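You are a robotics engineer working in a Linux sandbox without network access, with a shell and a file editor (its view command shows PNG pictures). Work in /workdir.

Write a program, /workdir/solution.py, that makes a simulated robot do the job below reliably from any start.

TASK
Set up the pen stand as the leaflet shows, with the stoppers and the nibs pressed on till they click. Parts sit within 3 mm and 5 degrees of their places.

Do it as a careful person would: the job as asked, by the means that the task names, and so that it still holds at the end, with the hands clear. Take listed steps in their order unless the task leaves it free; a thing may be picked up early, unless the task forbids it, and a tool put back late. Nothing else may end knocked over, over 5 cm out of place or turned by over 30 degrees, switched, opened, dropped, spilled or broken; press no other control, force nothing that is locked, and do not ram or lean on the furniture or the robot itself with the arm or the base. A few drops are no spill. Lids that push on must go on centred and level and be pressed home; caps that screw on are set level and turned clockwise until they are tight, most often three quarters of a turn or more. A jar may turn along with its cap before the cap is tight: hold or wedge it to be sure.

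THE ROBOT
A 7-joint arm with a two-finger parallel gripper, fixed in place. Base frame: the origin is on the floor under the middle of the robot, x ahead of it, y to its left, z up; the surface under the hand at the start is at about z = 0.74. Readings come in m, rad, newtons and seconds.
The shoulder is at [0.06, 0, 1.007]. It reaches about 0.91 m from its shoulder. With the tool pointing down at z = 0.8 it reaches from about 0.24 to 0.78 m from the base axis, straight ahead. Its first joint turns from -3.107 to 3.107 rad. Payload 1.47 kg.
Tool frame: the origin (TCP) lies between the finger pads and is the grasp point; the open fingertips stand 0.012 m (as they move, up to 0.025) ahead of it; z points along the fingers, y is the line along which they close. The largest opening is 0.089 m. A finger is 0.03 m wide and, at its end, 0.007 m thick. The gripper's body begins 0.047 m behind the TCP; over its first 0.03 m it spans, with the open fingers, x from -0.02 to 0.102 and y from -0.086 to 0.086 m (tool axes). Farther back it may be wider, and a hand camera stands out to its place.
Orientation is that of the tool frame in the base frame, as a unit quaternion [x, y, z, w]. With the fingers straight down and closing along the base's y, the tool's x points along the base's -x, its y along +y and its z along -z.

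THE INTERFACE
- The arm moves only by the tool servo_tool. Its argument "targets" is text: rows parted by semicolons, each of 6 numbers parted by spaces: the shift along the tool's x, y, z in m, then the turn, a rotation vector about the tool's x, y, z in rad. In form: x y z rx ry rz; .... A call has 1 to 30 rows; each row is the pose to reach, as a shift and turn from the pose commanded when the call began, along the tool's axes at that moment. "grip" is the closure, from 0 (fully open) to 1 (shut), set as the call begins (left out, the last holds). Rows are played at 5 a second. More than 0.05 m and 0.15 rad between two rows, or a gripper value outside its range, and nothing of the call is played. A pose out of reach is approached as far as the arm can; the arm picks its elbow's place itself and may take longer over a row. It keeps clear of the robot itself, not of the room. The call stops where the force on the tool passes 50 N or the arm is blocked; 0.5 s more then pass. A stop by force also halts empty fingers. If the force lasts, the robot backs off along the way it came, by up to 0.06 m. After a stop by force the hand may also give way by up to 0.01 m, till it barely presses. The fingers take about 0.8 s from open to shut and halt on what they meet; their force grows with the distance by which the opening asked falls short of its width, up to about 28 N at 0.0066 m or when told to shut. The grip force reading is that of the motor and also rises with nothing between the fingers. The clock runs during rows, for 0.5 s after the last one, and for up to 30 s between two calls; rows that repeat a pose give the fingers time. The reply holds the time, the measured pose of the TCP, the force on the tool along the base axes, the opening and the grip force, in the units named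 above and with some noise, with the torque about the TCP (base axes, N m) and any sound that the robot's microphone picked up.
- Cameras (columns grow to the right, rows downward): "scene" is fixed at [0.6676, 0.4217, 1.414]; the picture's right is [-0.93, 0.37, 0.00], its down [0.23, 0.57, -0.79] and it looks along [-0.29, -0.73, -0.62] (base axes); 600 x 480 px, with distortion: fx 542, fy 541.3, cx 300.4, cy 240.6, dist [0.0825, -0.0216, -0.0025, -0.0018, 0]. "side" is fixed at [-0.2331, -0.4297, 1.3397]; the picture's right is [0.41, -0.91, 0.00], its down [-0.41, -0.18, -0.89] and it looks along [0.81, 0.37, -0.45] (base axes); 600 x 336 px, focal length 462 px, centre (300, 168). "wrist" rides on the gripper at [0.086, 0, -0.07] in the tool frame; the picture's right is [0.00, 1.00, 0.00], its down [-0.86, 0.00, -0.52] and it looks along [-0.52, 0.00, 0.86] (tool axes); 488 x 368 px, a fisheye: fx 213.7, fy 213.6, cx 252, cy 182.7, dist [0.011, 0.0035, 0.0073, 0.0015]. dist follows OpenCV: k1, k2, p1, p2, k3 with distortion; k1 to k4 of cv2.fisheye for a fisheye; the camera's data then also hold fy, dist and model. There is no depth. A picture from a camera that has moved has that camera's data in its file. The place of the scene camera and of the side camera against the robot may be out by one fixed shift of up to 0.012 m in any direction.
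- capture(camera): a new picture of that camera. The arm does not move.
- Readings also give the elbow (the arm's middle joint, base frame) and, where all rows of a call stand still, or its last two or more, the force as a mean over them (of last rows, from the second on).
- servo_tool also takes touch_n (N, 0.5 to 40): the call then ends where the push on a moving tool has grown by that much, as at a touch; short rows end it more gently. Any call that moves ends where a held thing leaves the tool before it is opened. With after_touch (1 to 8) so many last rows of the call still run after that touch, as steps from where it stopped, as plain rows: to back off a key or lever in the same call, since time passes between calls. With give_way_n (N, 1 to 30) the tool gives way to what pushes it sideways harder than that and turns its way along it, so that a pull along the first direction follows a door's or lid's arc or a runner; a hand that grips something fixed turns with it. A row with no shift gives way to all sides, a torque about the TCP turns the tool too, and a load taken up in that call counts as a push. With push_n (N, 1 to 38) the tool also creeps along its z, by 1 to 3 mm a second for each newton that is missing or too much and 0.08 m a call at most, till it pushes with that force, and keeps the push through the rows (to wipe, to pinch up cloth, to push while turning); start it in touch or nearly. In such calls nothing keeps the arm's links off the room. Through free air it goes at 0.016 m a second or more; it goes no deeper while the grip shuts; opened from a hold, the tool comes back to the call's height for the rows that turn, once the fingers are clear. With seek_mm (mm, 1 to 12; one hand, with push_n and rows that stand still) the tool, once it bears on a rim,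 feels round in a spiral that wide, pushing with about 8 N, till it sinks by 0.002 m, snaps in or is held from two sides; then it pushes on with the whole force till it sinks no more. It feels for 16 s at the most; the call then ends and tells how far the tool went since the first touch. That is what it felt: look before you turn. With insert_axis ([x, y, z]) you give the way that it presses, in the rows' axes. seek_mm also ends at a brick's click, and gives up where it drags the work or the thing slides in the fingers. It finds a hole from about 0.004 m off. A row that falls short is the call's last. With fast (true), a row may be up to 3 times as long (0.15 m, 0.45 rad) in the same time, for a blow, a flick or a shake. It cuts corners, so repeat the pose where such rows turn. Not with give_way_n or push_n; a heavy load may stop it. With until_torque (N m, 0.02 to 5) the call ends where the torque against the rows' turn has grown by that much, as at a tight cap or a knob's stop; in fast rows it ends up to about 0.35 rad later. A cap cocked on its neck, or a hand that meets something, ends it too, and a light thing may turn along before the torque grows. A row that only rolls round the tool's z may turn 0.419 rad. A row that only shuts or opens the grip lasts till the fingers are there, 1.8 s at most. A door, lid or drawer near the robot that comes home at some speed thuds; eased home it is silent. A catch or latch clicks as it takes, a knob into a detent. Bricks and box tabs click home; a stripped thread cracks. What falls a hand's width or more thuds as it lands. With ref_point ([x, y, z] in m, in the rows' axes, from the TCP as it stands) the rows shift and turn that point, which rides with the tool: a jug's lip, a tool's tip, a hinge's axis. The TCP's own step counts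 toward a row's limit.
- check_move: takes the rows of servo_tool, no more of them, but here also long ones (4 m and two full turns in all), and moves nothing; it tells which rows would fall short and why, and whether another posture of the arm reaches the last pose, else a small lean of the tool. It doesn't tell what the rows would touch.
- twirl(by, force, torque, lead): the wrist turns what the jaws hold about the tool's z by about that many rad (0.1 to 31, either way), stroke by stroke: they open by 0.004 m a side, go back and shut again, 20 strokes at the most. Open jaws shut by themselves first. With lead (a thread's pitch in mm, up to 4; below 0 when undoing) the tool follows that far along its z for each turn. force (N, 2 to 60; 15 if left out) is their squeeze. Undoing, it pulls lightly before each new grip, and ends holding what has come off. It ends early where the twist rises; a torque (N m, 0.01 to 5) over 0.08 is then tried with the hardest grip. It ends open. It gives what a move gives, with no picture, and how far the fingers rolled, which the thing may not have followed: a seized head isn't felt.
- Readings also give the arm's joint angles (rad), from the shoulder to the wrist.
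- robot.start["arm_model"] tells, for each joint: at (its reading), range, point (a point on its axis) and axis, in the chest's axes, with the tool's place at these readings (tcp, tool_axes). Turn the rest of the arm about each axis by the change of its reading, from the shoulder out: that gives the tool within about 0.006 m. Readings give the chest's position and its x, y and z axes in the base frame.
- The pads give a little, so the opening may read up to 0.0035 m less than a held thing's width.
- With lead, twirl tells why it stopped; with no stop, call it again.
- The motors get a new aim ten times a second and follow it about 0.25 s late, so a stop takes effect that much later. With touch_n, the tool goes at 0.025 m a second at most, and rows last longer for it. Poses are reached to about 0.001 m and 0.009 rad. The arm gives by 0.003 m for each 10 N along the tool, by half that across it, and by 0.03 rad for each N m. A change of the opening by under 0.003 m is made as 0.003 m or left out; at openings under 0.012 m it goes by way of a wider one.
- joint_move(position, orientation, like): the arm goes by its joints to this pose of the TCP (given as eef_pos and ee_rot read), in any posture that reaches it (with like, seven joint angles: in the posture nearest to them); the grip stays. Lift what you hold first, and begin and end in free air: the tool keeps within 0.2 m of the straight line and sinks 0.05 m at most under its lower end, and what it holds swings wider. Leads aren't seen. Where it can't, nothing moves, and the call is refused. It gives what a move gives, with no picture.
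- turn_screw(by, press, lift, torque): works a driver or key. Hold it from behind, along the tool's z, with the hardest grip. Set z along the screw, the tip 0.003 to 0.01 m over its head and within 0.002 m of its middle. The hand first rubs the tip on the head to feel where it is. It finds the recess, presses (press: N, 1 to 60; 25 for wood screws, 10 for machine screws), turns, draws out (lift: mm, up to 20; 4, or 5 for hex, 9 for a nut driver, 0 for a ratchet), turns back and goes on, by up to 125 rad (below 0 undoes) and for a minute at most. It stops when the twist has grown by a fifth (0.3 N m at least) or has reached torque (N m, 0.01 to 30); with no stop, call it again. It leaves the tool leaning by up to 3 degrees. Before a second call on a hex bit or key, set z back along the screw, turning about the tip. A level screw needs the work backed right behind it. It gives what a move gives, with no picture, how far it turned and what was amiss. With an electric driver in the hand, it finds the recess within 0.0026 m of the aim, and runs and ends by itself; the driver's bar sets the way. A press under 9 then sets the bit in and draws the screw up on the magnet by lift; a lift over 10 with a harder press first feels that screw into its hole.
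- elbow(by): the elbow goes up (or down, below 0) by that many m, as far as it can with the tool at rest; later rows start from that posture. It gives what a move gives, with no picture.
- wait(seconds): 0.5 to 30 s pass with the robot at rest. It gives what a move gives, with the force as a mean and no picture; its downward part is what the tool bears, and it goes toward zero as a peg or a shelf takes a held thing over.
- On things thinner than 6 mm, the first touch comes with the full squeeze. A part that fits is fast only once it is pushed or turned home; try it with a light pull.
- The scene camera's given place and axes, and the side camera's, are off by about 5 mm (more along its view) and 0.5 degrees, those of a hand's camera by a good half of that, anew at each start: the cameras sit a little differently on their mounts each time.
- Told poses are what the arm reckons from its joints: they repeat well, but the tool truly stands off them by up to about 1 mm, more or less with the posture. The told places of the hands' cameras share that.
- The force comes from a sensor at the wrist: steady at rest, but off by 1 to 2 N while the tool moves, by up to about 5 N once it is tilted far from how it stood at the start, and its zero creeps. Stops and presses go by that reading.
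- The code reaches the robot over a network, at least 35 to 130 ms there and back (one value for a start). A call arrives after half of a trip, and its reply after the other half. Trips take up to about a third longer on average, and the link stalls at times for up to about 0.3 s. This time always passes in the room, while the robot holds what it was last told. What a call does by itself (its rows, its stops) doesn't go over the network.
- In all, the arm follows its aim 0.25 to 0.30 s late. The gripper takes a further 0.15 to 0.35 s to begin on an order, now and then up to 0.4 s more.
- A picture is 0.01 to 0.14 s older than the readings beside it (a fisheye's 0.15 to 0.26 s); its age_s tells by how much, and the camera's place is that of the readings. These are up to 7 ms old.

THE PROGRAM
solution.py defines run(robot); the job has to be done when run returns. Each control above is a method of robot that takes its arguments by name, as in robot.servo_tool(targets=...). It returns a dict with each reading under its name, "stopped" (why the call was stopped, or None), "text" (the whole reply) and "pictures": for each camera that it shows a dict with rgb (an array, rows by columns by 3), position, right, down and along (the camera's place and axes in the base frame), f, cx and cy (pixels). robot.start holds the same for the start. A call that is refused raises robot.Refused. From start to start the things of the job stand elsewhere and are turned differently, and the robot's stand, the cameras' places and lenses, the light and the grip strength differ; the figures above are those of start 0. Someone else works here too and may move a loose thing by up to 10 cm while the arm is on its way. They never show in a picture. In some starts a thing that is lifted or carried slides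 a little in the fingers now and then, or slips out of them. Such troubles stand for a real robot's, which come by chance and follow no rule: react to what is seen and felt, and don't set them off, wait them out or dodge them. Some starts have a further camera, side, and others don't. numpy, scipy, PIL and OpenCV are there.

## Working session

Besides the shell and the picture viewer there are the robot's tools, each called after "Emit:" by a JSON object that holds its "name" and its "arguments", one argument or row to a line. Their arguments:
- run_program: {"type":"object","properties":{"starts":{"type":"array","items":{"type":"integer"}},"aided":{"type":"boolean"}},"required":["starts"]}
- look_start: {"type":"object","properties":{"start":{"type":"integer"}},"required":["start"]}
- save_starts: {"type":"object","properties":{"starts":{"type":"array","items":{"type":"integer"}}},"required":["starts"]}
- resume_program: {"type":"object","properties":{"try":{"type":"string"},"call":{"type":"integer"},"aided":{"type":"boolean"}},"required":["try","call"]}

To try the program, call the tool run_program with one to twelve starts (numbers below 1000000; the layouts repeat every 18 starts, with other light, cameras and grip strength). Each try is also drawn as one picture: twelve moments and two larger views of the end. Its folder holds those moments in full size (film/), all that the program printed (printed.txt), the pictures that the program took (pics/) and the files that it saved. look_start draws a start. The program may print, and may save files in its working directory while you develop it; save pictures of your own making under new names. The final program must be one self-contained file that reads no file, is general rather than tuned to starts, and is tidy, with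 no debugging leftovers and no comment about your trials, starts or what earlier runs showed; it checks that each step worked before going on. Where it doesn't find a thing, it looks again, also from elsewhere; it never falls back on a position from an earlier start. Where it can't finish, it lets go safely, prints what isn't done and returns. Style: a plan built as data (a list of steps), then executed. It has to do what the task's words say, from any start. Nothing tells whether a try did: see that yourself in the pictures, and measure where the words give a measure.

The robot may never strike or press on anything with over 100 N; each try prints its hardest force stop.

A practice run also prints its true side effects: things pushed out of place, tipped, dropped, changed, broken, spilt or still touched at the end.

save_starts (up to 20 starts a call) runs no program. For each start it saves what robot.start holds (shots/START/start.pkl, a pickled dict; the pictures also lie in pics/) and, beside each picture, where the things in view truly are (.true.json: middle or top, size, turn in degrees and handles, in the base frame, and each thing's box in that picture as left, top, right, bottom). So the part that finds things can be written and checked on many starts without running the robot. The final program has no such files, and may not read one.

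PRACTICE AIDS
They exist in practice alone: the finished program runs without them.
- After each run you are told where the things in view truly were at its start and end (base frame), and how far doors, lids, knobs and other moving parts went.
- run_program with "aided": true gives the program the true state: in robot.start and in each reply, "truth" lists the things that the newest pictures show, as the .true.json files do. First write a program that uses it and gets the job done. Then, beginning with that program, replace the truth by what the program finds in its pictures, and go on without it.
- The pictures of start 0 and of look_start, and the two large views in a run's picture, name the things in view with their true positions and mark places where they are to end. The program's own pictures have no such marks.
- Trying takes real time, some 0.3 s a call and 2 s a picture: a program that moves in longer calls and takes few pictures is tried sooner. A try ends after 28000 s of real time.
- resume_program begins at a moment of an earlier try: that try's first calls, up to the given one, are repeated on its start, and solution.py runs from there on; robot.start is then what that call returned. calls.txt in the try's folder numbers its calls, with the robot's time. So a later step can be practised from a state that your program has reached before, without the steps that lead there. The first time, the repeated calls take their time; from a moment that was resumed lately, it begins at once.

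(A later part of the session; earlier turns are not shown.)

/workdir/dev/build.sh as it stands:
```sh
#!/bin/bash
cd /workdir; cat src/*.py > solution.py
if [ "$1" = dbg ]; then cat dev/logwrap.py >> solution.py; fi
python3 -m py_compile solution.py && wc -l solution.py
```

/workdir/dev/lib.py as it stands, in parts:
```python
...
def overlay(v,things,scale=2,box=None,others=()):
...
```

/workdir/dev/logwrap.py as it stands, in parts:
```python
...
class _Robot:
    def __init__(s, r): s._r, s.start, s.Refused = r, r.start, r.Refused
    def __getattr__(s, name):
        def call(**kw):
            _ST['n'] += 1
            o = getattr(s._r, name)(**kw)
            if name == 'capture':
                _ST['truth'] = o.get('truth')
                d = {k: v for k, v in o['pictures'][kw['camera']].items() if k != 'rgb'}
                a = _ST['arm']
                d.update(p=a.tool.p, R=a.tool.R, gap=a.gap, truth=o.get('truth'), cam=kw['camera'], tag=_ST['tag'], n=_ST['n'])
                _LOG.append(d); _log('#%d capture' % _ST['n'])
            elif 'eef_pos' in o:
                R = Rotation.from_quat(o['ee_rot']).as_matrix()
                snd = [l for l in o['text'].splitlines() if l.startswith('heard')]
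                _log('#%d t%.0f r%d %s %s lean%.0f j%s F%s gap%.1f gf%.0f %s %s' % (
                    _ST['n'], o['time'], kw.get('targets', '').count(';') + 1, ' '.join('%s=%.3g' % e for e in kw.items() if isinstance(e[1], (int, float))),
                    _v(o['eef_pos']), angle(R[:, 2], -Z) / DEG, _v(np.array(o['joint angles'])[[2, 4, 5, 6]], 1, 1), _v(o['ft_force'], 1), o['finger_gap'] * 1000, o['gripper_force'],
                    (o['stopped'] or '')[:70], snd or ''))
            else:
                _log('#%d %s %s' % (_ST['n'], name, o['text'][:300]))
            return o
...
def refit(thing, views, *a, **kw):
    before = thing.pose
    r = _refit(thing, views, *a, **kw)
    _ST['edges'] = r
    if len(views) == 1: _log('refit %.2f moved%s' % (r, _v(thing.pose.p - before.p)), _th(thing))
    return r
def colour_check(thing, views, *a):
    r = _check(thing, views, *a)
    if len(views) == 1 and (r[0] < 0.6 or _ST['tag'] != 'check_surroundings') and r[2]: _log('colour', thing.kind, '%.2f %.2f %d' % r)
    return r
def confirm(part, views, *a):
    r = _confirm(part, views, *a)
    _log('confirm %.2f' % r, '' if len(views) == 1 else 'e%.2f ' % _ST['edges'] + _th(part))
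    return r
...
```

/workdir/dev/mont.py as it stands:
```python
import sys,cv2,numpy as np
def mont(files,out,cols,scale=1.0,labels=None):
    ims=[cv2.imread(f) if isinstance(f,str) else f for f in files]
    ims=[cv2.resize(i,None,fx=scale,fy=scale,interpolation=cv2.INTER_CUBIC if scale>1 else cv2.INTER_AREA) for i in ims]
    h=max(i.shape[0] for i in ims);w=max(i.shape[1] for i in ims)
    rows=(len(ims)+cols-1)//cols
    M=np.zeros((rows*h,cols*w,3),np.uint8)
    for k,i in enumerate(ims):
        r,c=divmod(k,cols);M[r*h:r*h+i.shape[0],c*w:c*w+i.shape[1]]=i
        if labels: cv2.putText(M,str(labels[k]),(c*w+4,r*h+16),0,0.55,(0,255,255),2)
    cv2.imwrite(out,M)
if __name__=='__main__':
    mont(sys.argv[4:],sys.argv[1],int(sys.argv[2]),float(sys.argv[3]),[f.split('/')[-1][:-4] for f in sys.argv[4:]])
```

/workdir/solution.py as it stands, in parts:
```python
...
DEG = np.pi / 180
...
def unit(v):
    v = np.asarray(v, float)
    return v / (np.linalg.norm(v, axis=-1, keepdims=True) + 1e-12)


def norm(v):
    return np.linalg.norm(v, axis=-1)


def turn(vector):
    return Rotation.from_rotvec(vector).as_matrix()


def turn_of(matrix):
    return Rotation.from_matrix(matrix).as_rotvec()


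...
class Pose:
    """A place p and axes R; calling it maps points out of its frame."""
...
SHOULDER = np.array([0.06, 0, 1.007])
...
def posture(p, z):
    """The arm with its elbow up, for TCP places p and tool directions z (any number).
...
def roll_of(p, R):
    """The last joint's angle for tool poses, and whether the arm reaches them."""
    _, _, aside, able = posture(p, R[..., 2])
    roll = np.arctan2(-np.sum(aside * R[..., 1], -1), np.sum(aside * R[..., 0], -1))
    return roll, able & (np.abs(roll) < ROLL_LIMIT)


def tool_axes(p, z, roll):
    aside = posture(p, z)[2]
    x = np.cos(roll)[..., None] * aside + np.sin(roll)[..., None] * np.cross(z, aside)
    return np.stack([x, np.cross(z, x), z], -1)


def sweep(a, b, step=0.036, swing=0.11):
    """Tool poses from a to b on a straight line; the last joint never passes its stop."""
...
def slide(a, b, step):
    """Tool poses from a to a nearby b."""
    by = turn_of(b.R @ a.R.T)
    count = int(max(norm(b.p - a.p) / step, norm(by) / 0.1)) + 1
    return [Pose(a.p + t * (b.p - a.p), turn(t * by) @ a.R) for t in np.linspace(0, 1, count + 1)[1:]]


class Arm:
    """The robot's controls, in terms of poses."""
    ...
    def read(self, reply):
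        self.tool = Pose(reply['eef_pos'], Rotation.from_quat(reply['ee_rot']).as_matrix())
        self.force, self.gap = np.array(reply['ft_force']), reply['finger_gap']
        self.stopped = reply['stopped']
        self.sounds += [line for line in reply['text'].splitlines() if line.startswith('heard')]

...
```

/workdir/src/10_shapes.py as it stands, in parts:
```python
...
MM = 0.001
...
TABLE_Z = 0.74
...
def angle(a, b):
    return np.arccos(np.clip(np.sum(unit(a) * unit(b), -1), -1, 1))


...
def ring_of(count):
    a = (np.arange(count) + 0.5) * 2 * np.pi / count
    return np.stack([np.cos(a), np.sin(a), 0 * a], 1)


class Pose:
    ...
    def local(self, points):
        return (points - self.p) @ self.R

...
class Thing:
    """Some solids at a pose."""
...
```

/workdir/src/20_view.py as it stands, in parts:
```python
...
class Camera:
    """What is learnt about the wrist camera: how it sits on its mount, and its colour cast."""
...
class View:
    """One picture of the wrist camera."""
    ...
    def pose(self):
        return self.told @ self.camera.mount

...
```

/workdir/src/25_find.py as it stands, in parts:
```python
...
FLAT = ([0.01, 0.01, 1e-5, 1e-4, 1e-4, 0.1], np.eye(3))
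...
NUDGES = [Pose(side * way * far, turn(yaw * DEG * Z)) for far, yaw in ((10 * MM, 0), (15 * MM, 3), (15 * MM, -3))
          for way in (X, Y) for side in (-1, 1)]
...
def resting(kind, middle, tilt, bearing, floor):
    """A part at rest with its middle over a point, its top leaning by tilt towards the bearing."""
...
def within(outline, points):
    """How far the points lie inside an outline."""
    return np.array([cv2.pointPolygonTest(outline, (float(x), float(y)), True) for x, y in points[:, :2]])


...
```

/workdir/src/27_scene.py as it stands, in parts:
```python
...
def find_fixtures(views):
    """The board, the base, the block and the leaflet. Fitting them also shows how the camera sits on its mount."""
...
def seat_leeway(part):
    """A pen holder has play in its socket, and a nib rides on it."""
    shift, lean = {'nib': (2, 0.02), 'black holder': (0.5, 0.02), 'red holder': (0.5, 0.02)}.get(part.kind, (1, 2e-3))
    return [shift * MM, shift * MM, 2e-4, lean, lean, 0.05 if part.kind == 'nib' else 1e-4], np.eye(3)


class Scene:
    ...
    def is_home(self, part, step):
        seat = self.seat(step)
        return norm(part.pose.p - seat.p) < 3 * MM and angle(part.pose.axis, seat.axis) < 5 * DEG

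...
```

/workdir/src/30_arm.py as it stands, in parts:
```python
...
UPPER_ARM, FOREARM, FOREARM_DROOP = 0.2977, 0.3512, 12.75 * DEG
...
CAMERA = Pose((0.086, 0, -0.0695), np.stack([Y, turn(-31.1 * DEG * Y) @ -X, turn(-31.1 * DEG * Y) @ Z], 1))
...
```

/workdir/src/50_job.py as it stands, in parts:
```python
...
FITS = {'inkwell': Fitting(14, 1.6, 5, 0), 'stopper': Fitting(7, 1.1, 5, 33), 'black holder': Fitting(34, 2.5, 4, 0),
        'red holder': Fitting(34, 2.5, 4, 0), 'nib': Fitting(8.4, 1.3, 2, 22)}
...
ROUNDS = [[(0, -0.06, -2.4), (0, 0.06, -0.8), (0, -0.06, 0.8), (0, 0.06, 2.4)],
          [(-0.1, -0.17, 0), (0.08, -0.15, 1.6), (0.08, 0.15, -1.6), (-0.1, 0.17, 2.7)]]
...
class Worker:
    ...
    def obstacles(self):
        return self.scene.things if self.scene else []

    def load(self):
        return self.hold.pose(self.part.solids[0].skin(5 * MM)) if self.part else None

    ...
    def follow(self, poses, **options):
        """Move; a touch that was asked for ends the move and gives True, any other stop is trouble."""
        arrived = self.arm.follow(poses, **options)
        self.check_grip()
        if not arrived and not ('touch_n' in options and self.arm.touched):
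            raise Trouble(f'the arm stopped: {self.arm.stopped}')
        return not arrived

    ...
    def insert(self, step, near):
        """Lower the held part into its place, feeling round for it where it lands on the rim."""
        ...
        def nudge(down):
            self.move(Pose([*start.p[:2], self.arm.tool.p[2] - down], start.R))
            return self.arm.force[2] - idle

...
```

```bash
cd /workdir; f=runs/015_start3/trace.txt; sed -n '190,203p;765,822p' $f | cut -c1-170; grep -n 'snap' $f | head; sed -n '850,873p;895,925p' $f | cut -c1-170
```

```text
> recover  cpu84
 #61 t108 r6  (506.7 212.9 883.6) lean0 j(-0.5 0.1 0.9 -0.1) F(0.4 -0.3 -0.5) gap14.9 gf28  
> survey  cpu85
 #62 t114 r30  (453.8 109.0 1069.0) lean0 j(-0.6 -0.2 1.4 -2.3) F(0.3 0.0 -0.1) gap14.9 gf28  
 #63 t116 r4  (449.8 100.0 1069.1) lean0 j(-0.7 -0.2 1.4 -2.5) F(0.2 0.0 -0.1) gap14.9 gf28  
 #64 capture
 #65 t119 r10  (493.7 218.9 965.2) lean0 j(-0.6 0.0 1.1 -2.4) F(0.4 -0.2 -0.2) gap14.9 gf28  
 #66 capture
 #67 t123 r17  (496.2 340.6 965.0) lean0 j(-0.7 0.3 1.2 -1.0) F(0.5 -0.1 -0.4) gap14.9 gf28  
 #68 capture
 #69 t127 r17  (494.6 220.1 964.7) lean0 j(-1.1 0.1 1.1 0.7) F(0.4 0.3 -0.4) gap14.9 gf28  
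 #70 capture
 #71 t131 r17  (495.3 340.2 964.8) lean0 j(-1.2 0.5 1.3 2.1) F(0.4 -0.2 -0.3) gap14.9 gf27  
 #72 capture
 red holder@(599.2 149.9 820.5) t0.0 h-80 [err(0.2 -0.1 0.5) t0 y100]
 stopper@(425.7 328.3 764.0) t0.0 h-0 [err(-0.3 0.3 0.0) t0 y-28]
> advance right stopper cpu400
 > seat_held right stopper (565.4 220.8 823.9)t179 cpu400
  > insert right stopper (565.4 220.8 823.9)t179 cpu400
   #201 t486 r28  (565.3 220.3 869.4) lean1 j(-1.4 -1.4 1.7 0.8) F(0.9 -0.2 -0.8) gap14.9 gf28  
   > inspect_hold  cpu406
    #202 capture
    refit 0.90 moved(-0.4 -0.2 -0.5) stopper@(565.0 219.9 844.7) t0.3 h-8 [err(-1.0 -0.1 -0.3) t1 y-97]
    hold (-0.9 0.1 38.7) (0.010 0.001 -1.000) stopper@(565.0 219.9 844.7) t0.3 h-8 [err(-1.0 -0.1 -0.3) t1 y-97]
   > inspect_carrier right stopper  cpu406
    refit 0.86 moved(-0.0 -0.2 0.0) inkwell@(565.4 220.4 776.2) t0.0 h7 [err(-0.6 0.4 0.2) t0 y-78]
    colour inkwell 0.84 0.28 1880
    confirm 0.58 
   > check_surroundings  cpu407
   #203 t489 r8 touch_n=5 (565.8 220.6 838.2) lean0 j(-1.4 -1.5 1.7 0.8) F(0.8 -0.2 -0.3) gap14.9 gf28  
   > inspect_hold  cpu408
    #204 capture
    refit 0.87 moved(0.1 0.0 -0.0) stopper@(565.4 220.3 813.5) t0.2 h-7 [err(-0.6 -0.7 -0.5) t0 y-96]
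    hold (-0.8 0.2 38.7) (0.009 0.001 -1.000) stopper@(565.4 220.3 813.5) t0.2 h-7 [err(-0.6 -0.7 -0.5) t0 y-96]
   > inspect_carrier right stopper  cpu409
    refit 0.80 moved(0.2 -0.0 0.0) inkwell@(565.6 220.4 776.2) t0.0 h7 [err(-0.4 0.4 0.2) t0 y-78]
    colour inkwell 0.79 0.21 1372
    confirm 0.39 
   #205 t490 r2  (565.8 220.7 835.7) lean0 j(-1.5 -1.5 1.7 0.8) F(0.6 -0.2 -0.6) gap14.9 gf28  
   #206 t492 r7 touch_n=5 (566.3 221.1 825.3) lean1 j(-1.5 -1.5 1.7 0.8) F(0.6 -0.3 0.8) gap14.9 gf28 stopped in row 6: the force on the tool changed by as much as was as
  > press right stopper cpu411
   #207 t493 r2  (566.3 221.1 825.1) lean1 j(-1.5 -1.5 1.7 0.8) F(-0.6 -1.4 5.1) gap14.9 gf27  
   #208 t494 r2  (566.4 221.2 825.0) lean1 j(-1.5 -1.5 1.7 0.8) F(-1.5 -1.9 8.2) gap14.9 gf28  
   #209 t495 r2  (566.6 221.4 824.9) lean1 j(-1.5 -1.5 1.7 0.8) F(-2.0 -2.5 11.4) gap14.9 gf29  
   #210 t496 r2  (566.6 221.3 824.8) lean1 j(-1.5 -1.5 1.7 0.8) F(-1.7 -1.6 14.0) gap14.9 gf27  
   #211 t497 r2  (566.5 221.2 824.8) lean1 j(-1.5 -1.5 1.6 0.8) F(0.4 -0.5 16.3) gap14.9 gf28  
   #212 t498 r2  (566.7 221.6 824.4) lean1 j(-1.5 -1.5 1.7 0.8) F(0.2 -1.5 17.7) gap14.9 gf28  
   #213 t499 r2  (566.6 221.5 822.8) lean1 j(-1.5 -1.5 1.7 0.8) F(1.0 -0.5 18.5) gap14.9 gf28  
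   #214 t500 r2  (566.1 221.0 821.8) lean1 j(-1.5 -1.5 1.6 0.8) F(0.0 -0.7 20.9) gap14.9 gf28  ['heard: snap']
   #215 t501 r2  (566.1 221.1 821.9) lean1 j(-1.5 -1.5 1.6 0.8) F(1.3 0.2 13.3) gap14.9 gf28  
   #216 t502 r2  (566.1 220.9 821.9) lean1 j(-1.5 -1.5 1.6 0.8) F(2.4 1.7 5.7) gap14.9 gf28  
   #217 t503 r2  (565.5 220.5 822.3) lean0 j(-1.5 -1.5 1.7 0.8) F(1.8 1.3 3.2) gap14.9 gf28  
  > release  cpu423
   #218 t504 r1 grip=0.699 (565.7 219.7 821.6) lean1 j(-1.5 -1.5 1.7 0.8) F(1.0 -0.2 2.6) gap26.5 gf0  
   #219 t506 r6  (565.3 219.9 865.2) lean1 j(-1.4 -1.4 1.7 0.8) F(1.0 0.1 -0.2) gap26.5 gf0  
   = stopper@(565.1 220.0 797.6) t0.4 h-8 [err(-0.9 -1.0 -16.4) t0 y-96]
  > check_seated right stopper stopper@(565.1 220.0 797.6) t0.4 h-8 [err(-0.9 -1.0 -16.4) t0 y-96] cpu425
   #220 capture
   refit 0.82 moved(-0.0 -0.1 -0.0) stopper@(565.5 220.3 799.7) t0.0 h-8 [err(-0.5 0.3 -0.3) t0 y-97]
   colour stopper 0.99 0.95 1092
   confirm 0.81 
> advance black holder cpu426
 > choose black holder cpu426
  = black holder@(549.9 141.4 820.4) t0.0 h-80 [err(-0.1 0.4 0.4) t0 y100] T(cost 0.0 pick (549.9 141.4 883.3)t180 place (467.0 254.6 901.1)t180 goal (467.0 254.5 773.7)t
 > take black holder@(549.9 141.4 820.4) t0.0 h-80 [err(-0.1 0.4 0.4) t0 y100] T(cost 0.0 pick (549.9 141.4 883.3)t180 place (467.0 254.6 901.1)t180 goal (467.0 254.5 773
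  #221 t508 r1 grip=0.728 (565.3 219.9 865.0) lean1 j(-1.4 -1.4 1.7 0.8) F(1.1 0.0 0.0) gap23.2 gf0  
  #222 t510 r8  (550.5 141.5 927.8) lean0 j(-1.3 -1.3 1.8 0.8) F(0.8 0.0 0.0) gap23.2 gf0  
  #223 capture
  refit 0.88 moved(0.3 -0.1 0.0) black holder@(550.1 141.3 820.5) t0.0 h-80 [err(0.1 0.3 0.5) t0 y100]
  colour black holder 0.84 0.07 780
  confirm 0.15 
  !  the black holder is not where it was
799:   #214 t500 r2  (566.1 221.0 821.8) lean1 j(-1.5 -1.5 1.6 0.8) F(0.0 -0.7 20.9) gap14.9 gf28  ['heard: snap']
 confirm 0.73 e0.89 black holder@(550.0 141.5 820.5) t0.0 h-80 [err(-0.0 0.5 0.5) t0 y100]
 confirm 0.81 e0.90 red holder@(599.2 149.8 820.5) t0.0 h-80 [err(0.2 -0.2 0.5) t0 y100]
 confirm 0.41 e0.50 inkwell@(775.5 395.6 760.7) t90.1 h87 [err(209.5 175.6 -15.3) t0 y-78]
 confirm 0.16 e0.48 inkwell@(749.7 389.2 756.5) t180.0 h180 [err(183.7 169.2 -19.5) t0 y-78]
 confirm 0.73 e0.82 inkwell@(863.6 427.8 759.5) t75.9 h110 [err(297.6 207.8 -16.5) t0 y-78]
 confirm 0.53 e0.55 stopper@(564.9 220.8 791.9) t50.9 h173 [err(-1.1 0.8 -8.1) t0 y-97]
 confirm 0.82 e0.88 stopper@(425.9 328.3 764.0) t0.0 h-0 [err(-0.1 0.3 -0.0) t0 y-28]
 confirm 0.19 e0.26 stopper@(294.1 -68.5 755.6) t52.2 h-28 [err(-271.9 -288.5 -44.4) t0 y-97]
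 confirm 0.18 e0.23 stopper@(296.2 4.2 754.0) t180.0 h180 [err(-269.8 -215.8 -46.0) t0 y-97]
 mount (3.6 2.9 -1.4) (-0.20 -0.16 0.04) placed ['base', 'left inkwell'] complete True
 board@(496.1 279.2 745.0) t0.0 h100
 base@(534.4 232.9 752.9) t0.1 h7
 block@(525.1 137.3 765.0) t0.0 h100 [err(-0.9 0.3 -3.0) t0 y-80]
 leaflet@(803.4 180.7 871.8) t0.0 h-93
 inkwell@(506.4 213.4 776.4) t0.1 h7 [err(-0.6 0.4 0.4) t0 y-86]
 nib@(451.3 124.5 799.0) t0.0 h-81 [err(-0.7 0.5 0.0) t0 y-80]
 nib@(500.8 133.0 799.0) t0.0 h-81 [err(-0.2 -0.0 0.0) t0 y-80]
 black holder@(550.0 141.5 820.5) t0.0 h-80 [err(-0.0 0.5 0.5) t0 y100]
 red holder@(599.2 149.8 820.5) t0.0 h-80 [err(0.2 -0.2 0.5) t0 y100]
 inkwell@(863.6 427.8 759.5) t75.9 h110 [err(297.6 207.8 -16.5) t0 y-78]
 stopper@(564.9 220.8 791.9) t50.9 h173 [err(-1.1 0.8 -8.1) t0 y-97]
 stopper@(425.9 328.3 764.0) t0.0 h-0 [err(-0.1 0.3 -0.0) t0 y-28]
> advance right inkwell cpu456
 > choose right inkwell cpu456
 confirm 0.00 e0.28 black holder@(467.6 254.1 838.2) t0.5 h7 [err(-82.4 113.1 18.2) t0 y100]
 confirm 0.00 e0.28 red holder@(591.7 268.2 838.2) t0.7 h7 [err(-7.3 118.2 18.2) t0 y100]
 confirm 0.22 e0.46 nib@(602.4 149.0 799.0) t0.0 h100 [err(101.4 16.0 0.0) t0 y-80]
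 confirm 0.34 e0.50 nib@(549.9 141.7 799.0) t0.0 h100 [err(48.9 8.7 -0.0) t0 y-80]
 confirm 0.00 e0.22 black holder@(501.6 132.6 820.5) t0.0 h100 [err(-48.4 -8.4 0.5) t0 y100]
 confirm 0.00 e0.18 red holder@(452.5 122.9 820.5) t0.0 h100 [err(-146.5 -27.1 0.5) t0 y100]
 confirm 0.58 e0.70 nib@(451.2 124.2 799.0) t0.0 h-81 [err(-0.8 0.2 0.0) t0 y-80]
 confirm 0.63 e0.78 nib@(500.5 132.8 799.0) t0.0 h-81 [err(-0.5 -0.2 0.0) t0 y-80]
 confirm 0.70 e0.87 black holder@(549.9 141.3 820.4) t0.0 h-80 [err(-0.1 0.3 0.4) t0 y100]
 confirm 0.80 e0.89 red holder@(599.1 149.7 820.5) t0.0 h-80 [err(0.1 -0.3 0.5) t0 y100]
 confirm 0.84 e0.89 stopper@(425.7 328.3 764.0) t0.0 h0 [err(-0.3 0.3 -0.0) t0 y-28]
 mount (3.3 2.6 -1.6) (-0.22 -0.14 0.04) placed ['base', 'left inkwell', 'right inkwell', 'right stopper'] complete True
 board@(495.9 279.2 745.0) t0.0 h100
 base@(534.2 232.8 752.7) t0.0 h7
 block@(525.0 137.2 765.0) t0.0 h100 [err(-1.0 0.2 -3.0) t0 y-80]
 leaflet@(803.1 182.3 871.8) t0.0 h-93
 inkwell@(506.2 213.4 776.2) t0.0 h7 [err(-0.8 0.4 0.2) t0 y-86]
 inkwell@(565.7 220.5 776.2) t0.0 h7 [err(-0.3 0.5 0.2) t0 y-78]
 stopper@(565.9 220.5 799.7) t0.0 h7 [err(-0.1 0.5 -0.3) t0 y-97]
 nib@(451.2 124.2 799.0) t0.0 h-81 [err(-0.8 0.2 0.0) t0 y-80]
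 nib@(500.5 132.8 799.0) t0.0 h-81 [err(-0.5 -0.2 0.0) t0 y-80]
 black holder@(549.9 141.3 820.4) t0.0 h-80 [err(-0.1 0.3 0.4) t0 y100]
 red holder@(599.1 149.7 820.5) t0.0 h-80 [err(0.1 -0.3 0.5) t0 y100]
 stopper@(425.7 328.3 764.0) t0.0 h0 [err(-0.3 0.3 -0.0) t0 y-28]
> advance right stopper cpu486
 > take stopper@(565.9 220.5 799.7) t0.0 h7 [err(-0.1 0.5 -0.3) t0 y-97] T(cost 0.0 pick (565.9 220.5 824.0)t180 place (565.9 220.5 824.0)t180 goal (565.9 220.5 785.7)t0 
  #250 t592 r1 grip=0.699 (495.8 338.0 965.4) lean0 j(-1.4 -1.1 1.7 3.1) F(1.1 -0.1 -0.1) gap27.3 gf0  
  #251 t599 r28  (565.0 220.6 868.5) lean0 j(-1.4 -1.4 1.7 0.8) F(1.2 -0.1 -0.2) gap27.3 gf0  
  #252 capture
  refit 0.79 moved(-0.3 -0.1 -0.0) stopper@(565.5 220.4 799.7) t0.0 h7 [err(-0.5 0.4 -0.3) t0 y-97]
  colour stopper 1.00 0.95 1047
```

```bash
cd /workdir; cat > dev/e6.py <<'E'
def run(robot):
    class R:
        start=robot.start
        def servo_tool(s,**k): s.o=robot.servo_tool(**k); return s.o
    r=R(); A=Arm(r)
    def down(p,roll,z=-Z): return Pose(p,tool_axes(np.array(p,float),unit(z),np.array(roll)))
    def show(tag,goal=None):
        o=r.o; e,w,_,able=posture(A.tool.p,A.tool.axis)
        print(tag,'t%.0f'%o['time'],np.round(o['joint angles'],2),'elb',np.round((o['elbow']-e)*1000),'roll %.2f'%roll_of(A.tool.p,A.tool.R)[0],'span %.3f'%norm(w-SHOULDER),
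              '' if goal is None else 'err %.1f %.1f'%(norm(goal.p-A.tool.p)*1000,norm(turn_of(goal.R@A.tool.R.T))/DEG),(o['stopped'] or '')[:90])
    def elbow(by):
        t=A.tool
        try: r.o=robot.elbow(by=by); A.read(r.o); show('elbow',t)
        except robot.Refused as e: print('refused',e)
    for k in range(2):
        A.follow(sweep(A.tool,down([0.45,0.1,1.07],-2.7)))
        for x,y,roll in ROUNDS[0]: A.follow(sweep(A.tool,down([.49+x,.28+y,.965],roll)))
        show('round')
    elbow(0.2); print(r.o['text'][:300]); elbow(0.05)
    A.follow(sweep(A.tool,down([0.4,0.45,1.0],0))); show('mid'); elbow(0.05)
    out=unit([1,1.15,0]); p=out*0.84+Z*0.86+[0.06,0,0]
    def lean(t,h): return turn(h*DEG*Z)@(out*np.sin(t*DEG)-Z*np.cos(t*DEG))
    def go(g):
        A.follow(slide(A.tool,g,0.03))
    def tool(p,z):
        y=unit(np.cross(z,out+0.0*Z)*(1,1,0)) if False else unit(np.cross(Z,z)); return Pose(p,np.stack([np.cross(y,z),y,z],1)@turn(np.pi*Z)) if np.cross(y,z)[2]<0 else Pose(p,np.stack([np.cross(y,z),y,z],1))
    g=tool(p-0.2*out+0.05*Z,lean(30,0)); go(g); show('pre',g)
    for t,h in ((42,0),(50,0),(58,0),(66,0),(50,-15),(50,-30),(58,-30),(58,-45),(45,-30),(50,0),(50,25),(60,25),(42,0)):
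        g=tool(p,lean(t,h)); go(g); show('%d %d'%(t,h),g)
    g=tool(p-0.2*out+0.05*Z,lean(30,0)); go(g); show('post',g); elbow(0.1)
E
cat src/[1-4]*.py src/50_job.py dev/e6.py > solution.py
```

```text
(no output)
```

Emit:
{"name": "run_program", "arguments": {
  "starts": [3],
  "aided": true
}}

```text
start 3: the program ran to its end; ended at 74 s after 31 calls; force stops 0; side effects: none; picture: runs/016_start3/film.png
truly, at the start (base frame, m): slate stand base middle [0.535, 0.233, 0.779], turned 7.0 degrees; china inkwell middle [0.382, 0.254, 0.766], turned -73.0 degrees; black pen holder middle [0.55, 0.141, 0.82], turned 100.0 degrees; china inkwell middle [0.483, 0.408, 0.766], turned -45.0 degrees; red pen holder middle [0.599, 0.15, 0.82], turned 100.0 degrees; brass stopper middle [0.395, 0.186, 0.764], turned -90.0 degrees; gilt nib middle [0.452, 0.124, 0.799], turned -80.0 degrees; brass stopper middle [0.426, 0.328, 0.764], turned -28.0 degrees; gilt nib middle [0.501, 0.133, 0.799], turned -80.0 degrees; brown desk board middle [0.496, 0.279, 0.745], turned -80.0 degrees; nib block middle [0.525, 0.137, 0.768], turned -80.0 degrees
truly, at the end (base frame, m): slate stand base middle [0.535, 0.233, 0.779], turned 7.0 degrees; china inkwell middle [0.382, 0.254, 0.766], turned -73.0 degrees; black pen holder middle [0.55, 0.141, 0.82], turned 100.0 degrees; china inkwell middle [0.483, 0.408, 0.766], turned -45.0 degrees; red pen holder middle [0.599, 0.15, 0.82], turned 100.0 degrees; brass stopper middle [0.395, 0.186, 0.764], turned -90.0 degrees; gilt nib middle [0.452, 0.124, 0.799], turned -80.0 degrees; brass stopper middle [0.426, 0.328, 0.764], turned -28.0 degrees; gilt nib middle [0.501, 0.133, 0.799], turned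 -80.0 degrees; brown desk board middle [0.496, 0.279, 0.745], turned -80.0 degrees; blue painting shirt middle [0.544, 0.801, 0.77], its own corners (two of the hem, then the upper outer ends) [[0.622, 0.78, 0.742], [0.556, 0.829, 0.744], [0.556, 0.886, 0.741], [0.599, 0.711, 0.741]], the middle of its top edge [0.446, 0.825, 0.749], 18% lying open; nib block middle [0.525, 0.137, 0.768], turned -80.0 degrees; leaflet middle [0.819, 0.191, 0.873], turned -94.0 degrees
2.14] elb [-46.  68. -16.] roll 2.41 span 0.515  
elbow t41 [ 0.97  0.28 -0.34  1.71  0.1   1.17  2.34] elb [-12.  16.  -2.] roll 2.41 span 0.514 err 0.6 0.1 
time: 41.1
eef_pos: [0.4899, 0.3397, 0.9651]
ee_rot: [-0.646, 0.763, -0.001, 0.0]
ft_force: [0.5, 0.1, 0.0]
wrist_torque: [-0.01, 0.08, 0.0]
finger_gap: 0.0888
gripper_force: 0.1
joint angles: [0.969, 0.276, -0.34, 1.714, 0.098, 1.168, 2.339]
elbow: [0.147, 0.0951, 1.2749]
out of reach, approached a
elbow t42 [ 0.97  0.28 -0.34  1.71  0.1   1.17  2.34] elb [-13.  16.  -1.] roll 2.41 span 0.515 err 0.2 0.1 
mid t47 [ 0.86  0.3   0.07  1.57 -0.02  1.27  0.01] elb [ 3. -3.  0.] roll -0.00 span 0.543  
elbow t48 [ 0.86  0.3   0.07  1.57 -0.02  1.27  0.01] elb [ 3. -3.  0.] roll -0.00 span 0.543 err 0.1 0.0 
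pre t50 [ 0.82  0.35  0.04  1.98 -0.04  0.29  0.03] elb [ 3. -2.  1.] roll 0.00 span 0.458 err 0.9 0.3 
42 0 t52 [ 0.83  1.08  0.04  1.02 -0.05  0.31  0.02] elb [ 3. -3. -0.] roll -0.01 span 0.618 err 1.5 0.4 
50 0 t54 [ 0.85  1.06  0.    1.15 -0.06  0.06  0.05] elb [ 9. -9.  2.] roll 0.46 span 0.610 err 0.6 0.3 
58 0 t55 [ 0.85  1.09 -0.01  1.22 -0.05 -0.18  0.06] elb [ 1. -1.  0.] roll -3.13 span 0.672 err 0.4 0.3 
66 0 t56 [ 0.87  1.14 -0.04  1.23 -0.04 -0.37  0.06] elb [-2.  2.  1.] roll 3.14 span 0.646 err 0.6 0.3 
50 -15 t58 [ 1.18  1.14 -0.5   1.11  0.28  0.15  0.29] elb [-52.  40. -16.] roll 1.15 span 0.620 err 0.9 0.4 
50 -30 t59 [ 1.31  1.3  -0.84  0.95  0.29  0.4   0.73] elb [-64.  43. -30.] roll 1.31 span 0.630 err 1.0 0.4 
58 -30 t60 [ 1.4   1.34 -0.94  1.07  0.29  0.23  0.83] elb [-82.  55. -49.] roll 1.64 span 0.624 err 0.6 0.5 
58 -45 t62 [ 1.33  1.49 -1.14  0.69  0.26  0.68  1.18] elb [-43.  24. -28.] roll 1.58 span 0.645 err 0.7 0.2 
45 -30 t63 [ 1.28  1.31 -0.84  0.85  0.42  0.53  0.62] elb [-54.  38. -27.] roll 1.11 span 0.635 err 0.7 0.4 
50 0 t65 [ 0.97  1.07 -0.13  1.13  0.44  0.09 -0.32] elb [-15.  13.  -2.] roll 0.22 span 0.605 err 0.7 0.3 
50 25 t67 [ 0.58  1.14  0.44  1.02  0.32  0.31 -0.94] elb [ 31. -31.  -6.] roll -1.24 span 0.625 err 0.2 0.3 
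60 25 t68 [ 0.43  1.21  0.74  1.13  0.36  0.09 -1.22] elb [ 54. -55. -25.] roll -1.79 span 0.623 err 0.5 0.3 
42 0 t70 [ 0.99  1.1  -0.22  1.    0.4   0.34 -0.22] elb [-19.  17.  -3.] roll -0.01 span 0.619 err 0.4 0.3 
post t73 [ 1.22  0.37 -0.36  1.98  0.33  0.3  -0.24] elb [-28.  23.  -3.] roll 0.02 span 0.456 err 1.7 0.4 
elbow t74 [ 1.22  0.37 -0.36  1.98  0.33  0.3  -0.24] elb [-27.  24.  -3.] roll 0.02 span 0.457 err 0.5 0.1
```

```bash
cd /workdir; cat >> dev/lib.py <<'E'
def load_run(run):
    D=pickle.load(open(f'/workdir/runs/{run}/shots.pkl','rb')); L=D['log']
    cam=Camera(); cam.mount=Pose(*D['mount']); cam.tint=D['tint']
    A=np.vstack([np.hstack([c['R'],np.eye(3)]) for c in L]); b=np.concatenate([c['position']-Pose(c['p'],c['R'])(CAMERA.p) for c in L])
    x=np.linalg.solve(A.T@A+np.diag([.5,.5,.5,.05,.05,.05]),A.T@b); V={}
    class Lazy(dict):
        def __missing__(s,n):
            c=next(c for c in L if c['n']==n); c['rgb']=cv2.imread(f'/workdir/runs/{run}/pics/{n:03d}_wrist.png')[...,::-1]
            R=Rotation.from_matrix(np.stack([c['right'],c['down'],c['along']],1)).as_matrix()
            v=View(c,Pose(c['position']-x[3:],R),cam,Pose(c['p'],c['R']),c['gap']); v.tag=c['tag']; v.truth=c['truth']; v.n=n; s[n]=v; return v
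    V=Lazy(); V.log=L; V.cam=cam
    return V
E
ls runs/015_start3/pics | wc -l; sed -n '823,850p' runs/015_start3/trace.txt | cut -c1-130 | grep -E 'capture|confirm'; python3 - <<'E'
import sys; sys.path.insert(0,'dev')
from lib import *
V=load_run('015_start3'); ns=[c['n'] for c in V.log if 224<c['n']<238]; print(ns)
vs=[V[n] for n in ns]; T=find_fixtures(vs)
p=resting('inkwell',np.array([.8636,.4278,0]),76*DEG,110*DEG,TABLE_Z)
mont([overlay(v,[p,T[3]],2) for v in vs],'/tmp/m.png',3,0.6)
E
```

```text
258
 #227 capture
 #230 capture
 #232 capture
 #234 capture
 #236 capture
 confirm 0.71 e0.77 inkwell@(506.4 213.4 776.4) t0.1 h7 [err(-0.6 0.4 0.4) t0 y-86]
 confirm 0.33 e0.72 inkwell@(565.8 220.6 776.4) t0.0 h7 [err(-0.2 0.6 0.4) t0 y-78]
 confirm 0.00 e0.42 stopper@(501.0 216.4 799.9) t0.1 h7 [err(-65.0 -3.6 -0.1) t0 y-97]
 confirm 0.00 e0.28 black holder@(465.1 256.1 838.4) t0.1 h7 [err(-84.9 115.1 18.4) t0 y100]
 confirm 0.00 e0.26 red holder@(591.7 268.8 838.4) t0.9 h7 [err(-7.3 118.8 18.4) t0 y100]
 confirm 0.24 e0.48 nib@(598.5 151.2 799.0) t0.0 h100 [err(97.5 18.2 0.0) t0 y-80]
 confirm 0.35 e0.55 nib@(551.0 141.5 799.0) t0.0 h100 [err(50.0 8.5 -0.0) t0 y-80]
 confirm 0.00 e0.25 black holder@(501.4 133.8 820.5) t0.0 h100 [err(-48.6 -7.2 0.5) t0 y100]
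 confirm 0.00 e0.18 red holder@(452.6 123.8 820.5) t0.0 h100 [err(-146.4 -26.2 0.5) t0 y100]
 confirm 0.64 e0.79 nib@(451.3 124.5 799.0) t0.0 h-81 [err(-0.7 0.5 0.0) t0 y-80]
 confirm 0.61 e0.75 nib@(500.8 133.0 799.0) t0.0 h-81 [err(-0.2 -0.0 0.0) t0 y-80]
 confirm 0.73 e0.89 black holder@(550.0 141.5 820.5) t0.0 h-80 [err(-0.0 0.5 0.5) t0 y100]
[227, 230, 232, 234, 236][ WARN:0@0.531] global loadsave.cpp:275 findDecoder imread_('/workdir/runs/015_start3/pics/227_wrist.png'): can't open/read file: check file path/integrity
Traceback (most recent call last):
  File "<stdin>", line 4, in <module>
  File "/workdir/dev/lib.py", line 41, in __missing__
    c=next(c for c in L if c['n']==n); c['rgb']=cv2.imread(f'/workdir/runs/{run}/pics/{n:03d}_wrist.png')[...,::-1]
                                                ~~~~~~~~~~~~~~~~~~~~~~~~~~~~~~~~~~~~~~~~~~~~~~~~~~~~~~~~~^^^^^^^^^^
TypeError: 'NoneType' object is not subscriptable
```

View /tmp/m.png

```text
The path /tmp/m.png does not exist. Please provide a valid path.
```

```bash
cd /workdir; ls runs/015_start3/pics | grep png | tr '\n' ' ' | cut -c1-1500; echo; sed -n '1,3p;225,236p' runs/015_start3/calls.txt
```

```text
000_scene.png 000_side.png 000_wrist.png 002_wrist.png 006_wrist.png 008_wrist.png 011_wrist.png 013_wrist.png 018_wrist.png 026_wrist.png 029_wrist.png 031_wrist.png 037_wrist.png 041_wrist.png 049_wrist.png 051_wrist.png 054_wrist.png 060_wrist.png 064_wrist.png 070_wrist.png 072_wrist.png 074_wrist.png 080_wrist.png 082_wrist.png 085_wrist.png 087_wrist.png 090_wrist.png 093_wrist.png 095_wrist.png 100_wrist.png 102_wrist.png 105_wrist.png 107_wrist.png 109_wrist.png 112_wrist.png 114_wrist.png 119_wrist.png 121_wrist.png 123_wrist.png 126_wrist.png 128_wrist.png 131_wrist.png 133_wrist.png 138_wrist.png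 140_wrist.png 142_wrist.png 144_wrist.png 147_wrist.png 150_wrist.png 152_wrist.png 156_wrist.png 159_wrist.png 161_wrist.png 163_wrist.png 165_wrist.png 168_wrist.png 170_wrist.png 174_wrist.png 176_wrist.png 179_wrist.png 181_wrist.png 183_wrist.png 186_wrist.png 188_wrist.png 192_wrist.png 194_wrist.png 197_wrist.png 199_wrist.png 201_wrist.png 204_wrist.png 206_wrist.png 210_wrist.png 212_wrist.png 214_wrist.png 217_wrist.png 219_wrist.png 221_wrist.png 223_wrist.png 228_wrist.png 230_wrist.png 232_wrist.png 234_wrist.png 237_wrist.png 239_wrist.png 241_wrist.png 258_wrist.png 261_wrist.png 265_wrist.png 268_wrist.png 271_wrist.png 273_wrist.png 275_wrist.png 280_wrist.png 283_wrist.png 285_wrist.png 287_wrist.png 289_wrist.png 293_wrist.png 319_wrist.png 322_wrist.png 347_wrist.png 351_wrist.png 377_wrist.png 380_wrist.png 408_wrist.png 411_wrist.png 438_wrist.png 441

1 3.2 s servo_tool
2 3.3 s capture
3 4.4 s servo_tool
225 518.5 s servo_tool
226 519.4 s servo_tool
227 519.5 s capture
228 521.3 s servo_tool
229 524.0 s servo_tool
230 524.1 s capture
231 528.1 s servo_tool
232 528.2 s capture
233 532.2 s servo_tool
234 532.3 s capture
235 536.3 s servo_tool
236 536.4 s capture
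```

```bash
cd /workdir; python3 - <<'E'
s=open('dev/lib.py').read()
s=s.replace("""c['rgb']=cv2.imread(f'/workdir/runs/{run}/pics/{n:03d}_wrist.png')[...,::-1]""","""f=files[[e['n'] for e in L].index(n)]; assert norm(np.array(json.load(open(f[:-3]+'json'))['position'])-c['position'])<1e-3; c['rgb']=cv2.imread(f)[...,::-1]""")
s=s.replace("    class Lazy(dict):","    import json; files=sorted(glob.glob(f'/workdir/runs/{run}/pics/*_wrist.png'),key=lambda f:int(f.split('/')[-1].split('_')[0]))[-len(L):]\n    class Lazy(dict):")
open('dev/lib.py','w').write(s)
E
python3 - <<'E'
import sys; sys.path.insert(0,'dev')
from lib import *
V=load_run('015_start3'); ns=[c['n'] for c in V.log if 224<c['n']<238]; print(ns)
vs=[V[n] for n in ns]; T=find_fixtures(vs)
p=resting('inkwell',np.array([.8636,.4278,0]),76*DEG,110*DEG,TABLE_Z)
mont([overlay(v,[p,T[3]],2) for v in vs],'/tmp/m.png',3,0.6)
E
```

```text
[227, 230, 232, 234, 236]
```

View /tmp/m.png

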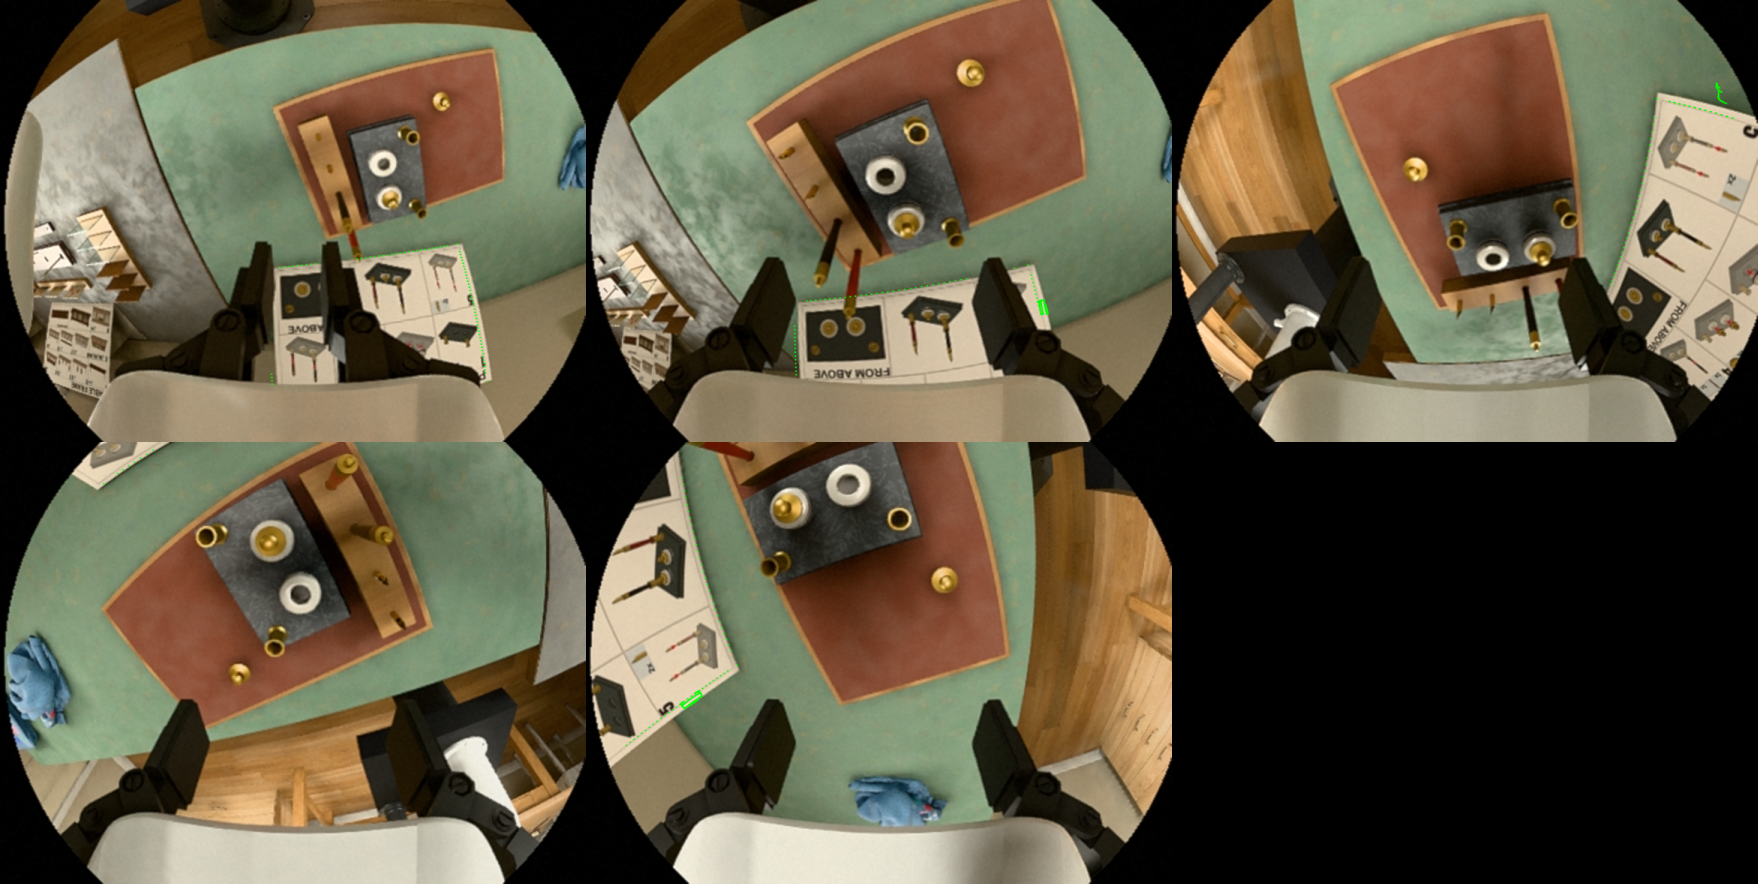

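```bash
cd /workdir; cat > dev/ed.py <<'E'
def sub(f,a,b,n=1):
    import glob
    f=glob.glob('/workdir/src/%s*.py'%f)[0]
    s=open(f).read(); assert s.count(a)==n,(f,a,s.count(a)); open(f,'w').write(s.replace(a,b))
E
python3 - <<'E'
import sys; sys.path.insert(0,'dev')
from ed import sub
# presence measure
sub('25',"""    return confirm(part, views, others), part
""","""    sure = confirm(part, views, others)
    suits, contrast, _ = colour_check(part, views, others)
    return sure * np.sqrt(suits) * np.clip(contrast / (0.2 if kind == 'nib' else 0.35), 0, 1), part
""")
sub('25',"""    suits, contrast, _ = colour_check(part, views, others)
    if part.kind == 'nib' and part.standing:  # Its brass hardly differs from the block's wood.
        return np.sqrt(suits) * edges
    return suits * edges * np.clip(contrast / (0.2 if part.kind == 'nib' else 0.35), 0, 1)""",
"""    return edges * np.sqrt(colour_check(part, views, others)[0])""")
sub('25',"HALF_TURN =","SURE = 0.48\nHALF_TURN =")
sub('25',"""        return [Pose(way * 2.5 * MM) for way in ring_of(4)]
""","""        spins = range(45, 360, 45) if part.kind == 'nib' else ()
        return [Pose(way * 2.5 * MM) for way in ring_of(4)] + [Pose(R=turn(spin * DEG * Z)) for spin in spins]
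""")
sub('25',"""        if within(table, best[None])[0] > 0:
""","""        hidden = any((np.abs(t.pose.local(best)[:2] - (0, 0.2)) < (0.25, 0.2)).all() for t in things if t.kind == 'leaflet')
        if within(table, best[None])[0] > 0 and not hidden:
""")
sub('27',"""                if confirm(part, views, self.things, seat_leeway(part)) > 0.35 and self.is_home(part, step):""",
"""                riders = [Thing(s.kind, part.pose @ Pose(np.array(s.at) * MM)) for s in plan if s.on == step.name]
                if confirm(part, views, self.things + riders, seat_leeway(part)) > SURE and self.is_home(part, step):""")
sub('27',"if sure > 0.2])","if sure > SURE])")
sub('27',"""    def __init__(self, plan, views, in_hand=None):
        self.views, self.things = views, find_fixtures(views)""","""    def __init__(self, plan, views, in_hand=None, refuted=()):
        self.views, self.things, self.refuted = views, find_fixtures(views), refuted""")
sub('27',"""                if sure > 0.3 and all(""","""                sure *= 0.7 ** sum(norm(place - spot) < 20 * MM for place in self.refuted)
                if sure > 0.35 and all(""")
sub('27',"sum(sure > 0.4 for sure, _ in found) < count","len(found) < count")
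sub('27',"sum(sure > 0.6 for sure, _ in found) >= count","sum(sure > 0.55 for sure, _ in found) >= count")
sub('27',"refit(leaflet, views, [board, base, block], FLAT, NUDGES)","refit(leaflet, views, [board, base, block], FLAT, NUDGES, enough=0.95)")
# arm
sub('30',"""        aside = unit(forearm - z * np.sum(forearm * z, -1, keepdims=True))
""","""        outward = unit(square_to(out, z))
        aside = unit(square_to(forearm, z) + outward * np.maximum(0.6 - dot(forearm, outward), 0)[..., None])
""")
sub('30',"""    bend = angle(forearm, z)
    able = ((norm(wrist - SHOULDER) < UPPER_ARM + FOREARM - 0.009) & (norm((wrist - SHOULDER)[..., :2]) > 0.17)
            & (bend > 0.3) & (bend < 2.35) & (np.sum(aside * out, -1) > 0.25) & (norm(wrist - SHOULDER - line) < 0.005))""",
"""    line = wrist - SHOULDER
    able = (norm(line) < UPPER_ARM + FOREARM - 0.009) & (norm(line[..., :2]) > 0.17) & (angle(forearm, z) < 2.35)""")
sub('30',"np.arctan2(-np.sum(aside * R[..., 1], -1), np.sum(aside * R[..., 0], -1))","np.arctan2(-dot(aside, R[..., 1]), dot(aside, R[..., 0]))")
sub('10',"""def turn(vector):""","""def dot(a, b):
    return np.sum(a * b, -1)


def square_to(v, axis):
    return v - axis * dot(v, axis)[..., None]


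def turn(vector):""")
sub('10',"np.sum(unit(a) * unit(b), -1)","dot(unit(a), unit(b))")
sub('30',"""        self.stopped = reply['stopped']
""","""        self.elbow, self.stopped = np.array(reply['elbow']), reply['stopped']
""")
sub('30',"""    def open_to(self, gap):""","""    def raise_elbow(self):
        \"\"\"The elbow drifts aside and down as the hand rolls; the paths are planned with it up.\"\"\"
        if norm(self.elbow - posture(self.tool.p, self.tool.axis)[0]) > 0.04:
            self.read(self.robot.elbow(by=0.2))

    def open_to(self, gap):""")
# job
sub('50',"""self.obstacles(), self.load()))

    def rise""","""self.obstacles(), self.load()))
        self.arm.raise_elbow()

    def rise""")
sub('50',"        self.clicked &= set(self.scene.placed)\n","")
sub('50',"self.clicked = set()","self.pressed, self.refuted = set(), []")
sub('50',"self.part and self.part.kind)","self.part and self.part.kind, self.refuted)")
sub('50',"""        if self.arm.heard_click:
            self.clicked.add(step.name)
""","")
sub('50',"""            push = nudge(2 * MM)
""","""            push = nudge(2 * MM)
        if self.arm.heard_click or push > FITS[step.kind].press:
            self.pressed.add(step.name)
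""")
sub('50',"step.name in self.clicked","step.name in self.pressed")
sub('50',"""        self.insert(step, near)
""","""        self.pressed.discard(step.name)
        self.insert(step, near)
""")
sub('50',"""else None) < 0.35:
            part.pose = before
""","""else None) < SURE:
            part.pose = before
            self.refuted.append(part.middle)
""")
sub('50',"""        if sure < 0.35:
            carrier.pose""","""        if sure < SURE:
            carrier.pose""")
sub('50',"""        if sure < 0.35:
            raise""","""        if sure < SURE:
            raise""")
sub('50',"seat_leeway(part)) < 0.35 or","seat_leeway(part)) < SURE or")
E
dev/build.sh dbg; sed -i "s/_log('#%d t%.0f r%d %s %s lean/_log('#%d t%.0f r%s %s %s lean/; s/kw.get('targets', '').count(';') + 1,/kw['targets'].count(';') + 1 if 'targets' in kw else name,/" dev/logwrap.py; dev/build.sh dbg
```

```text
1642 solution.py
1642 solution.py
```

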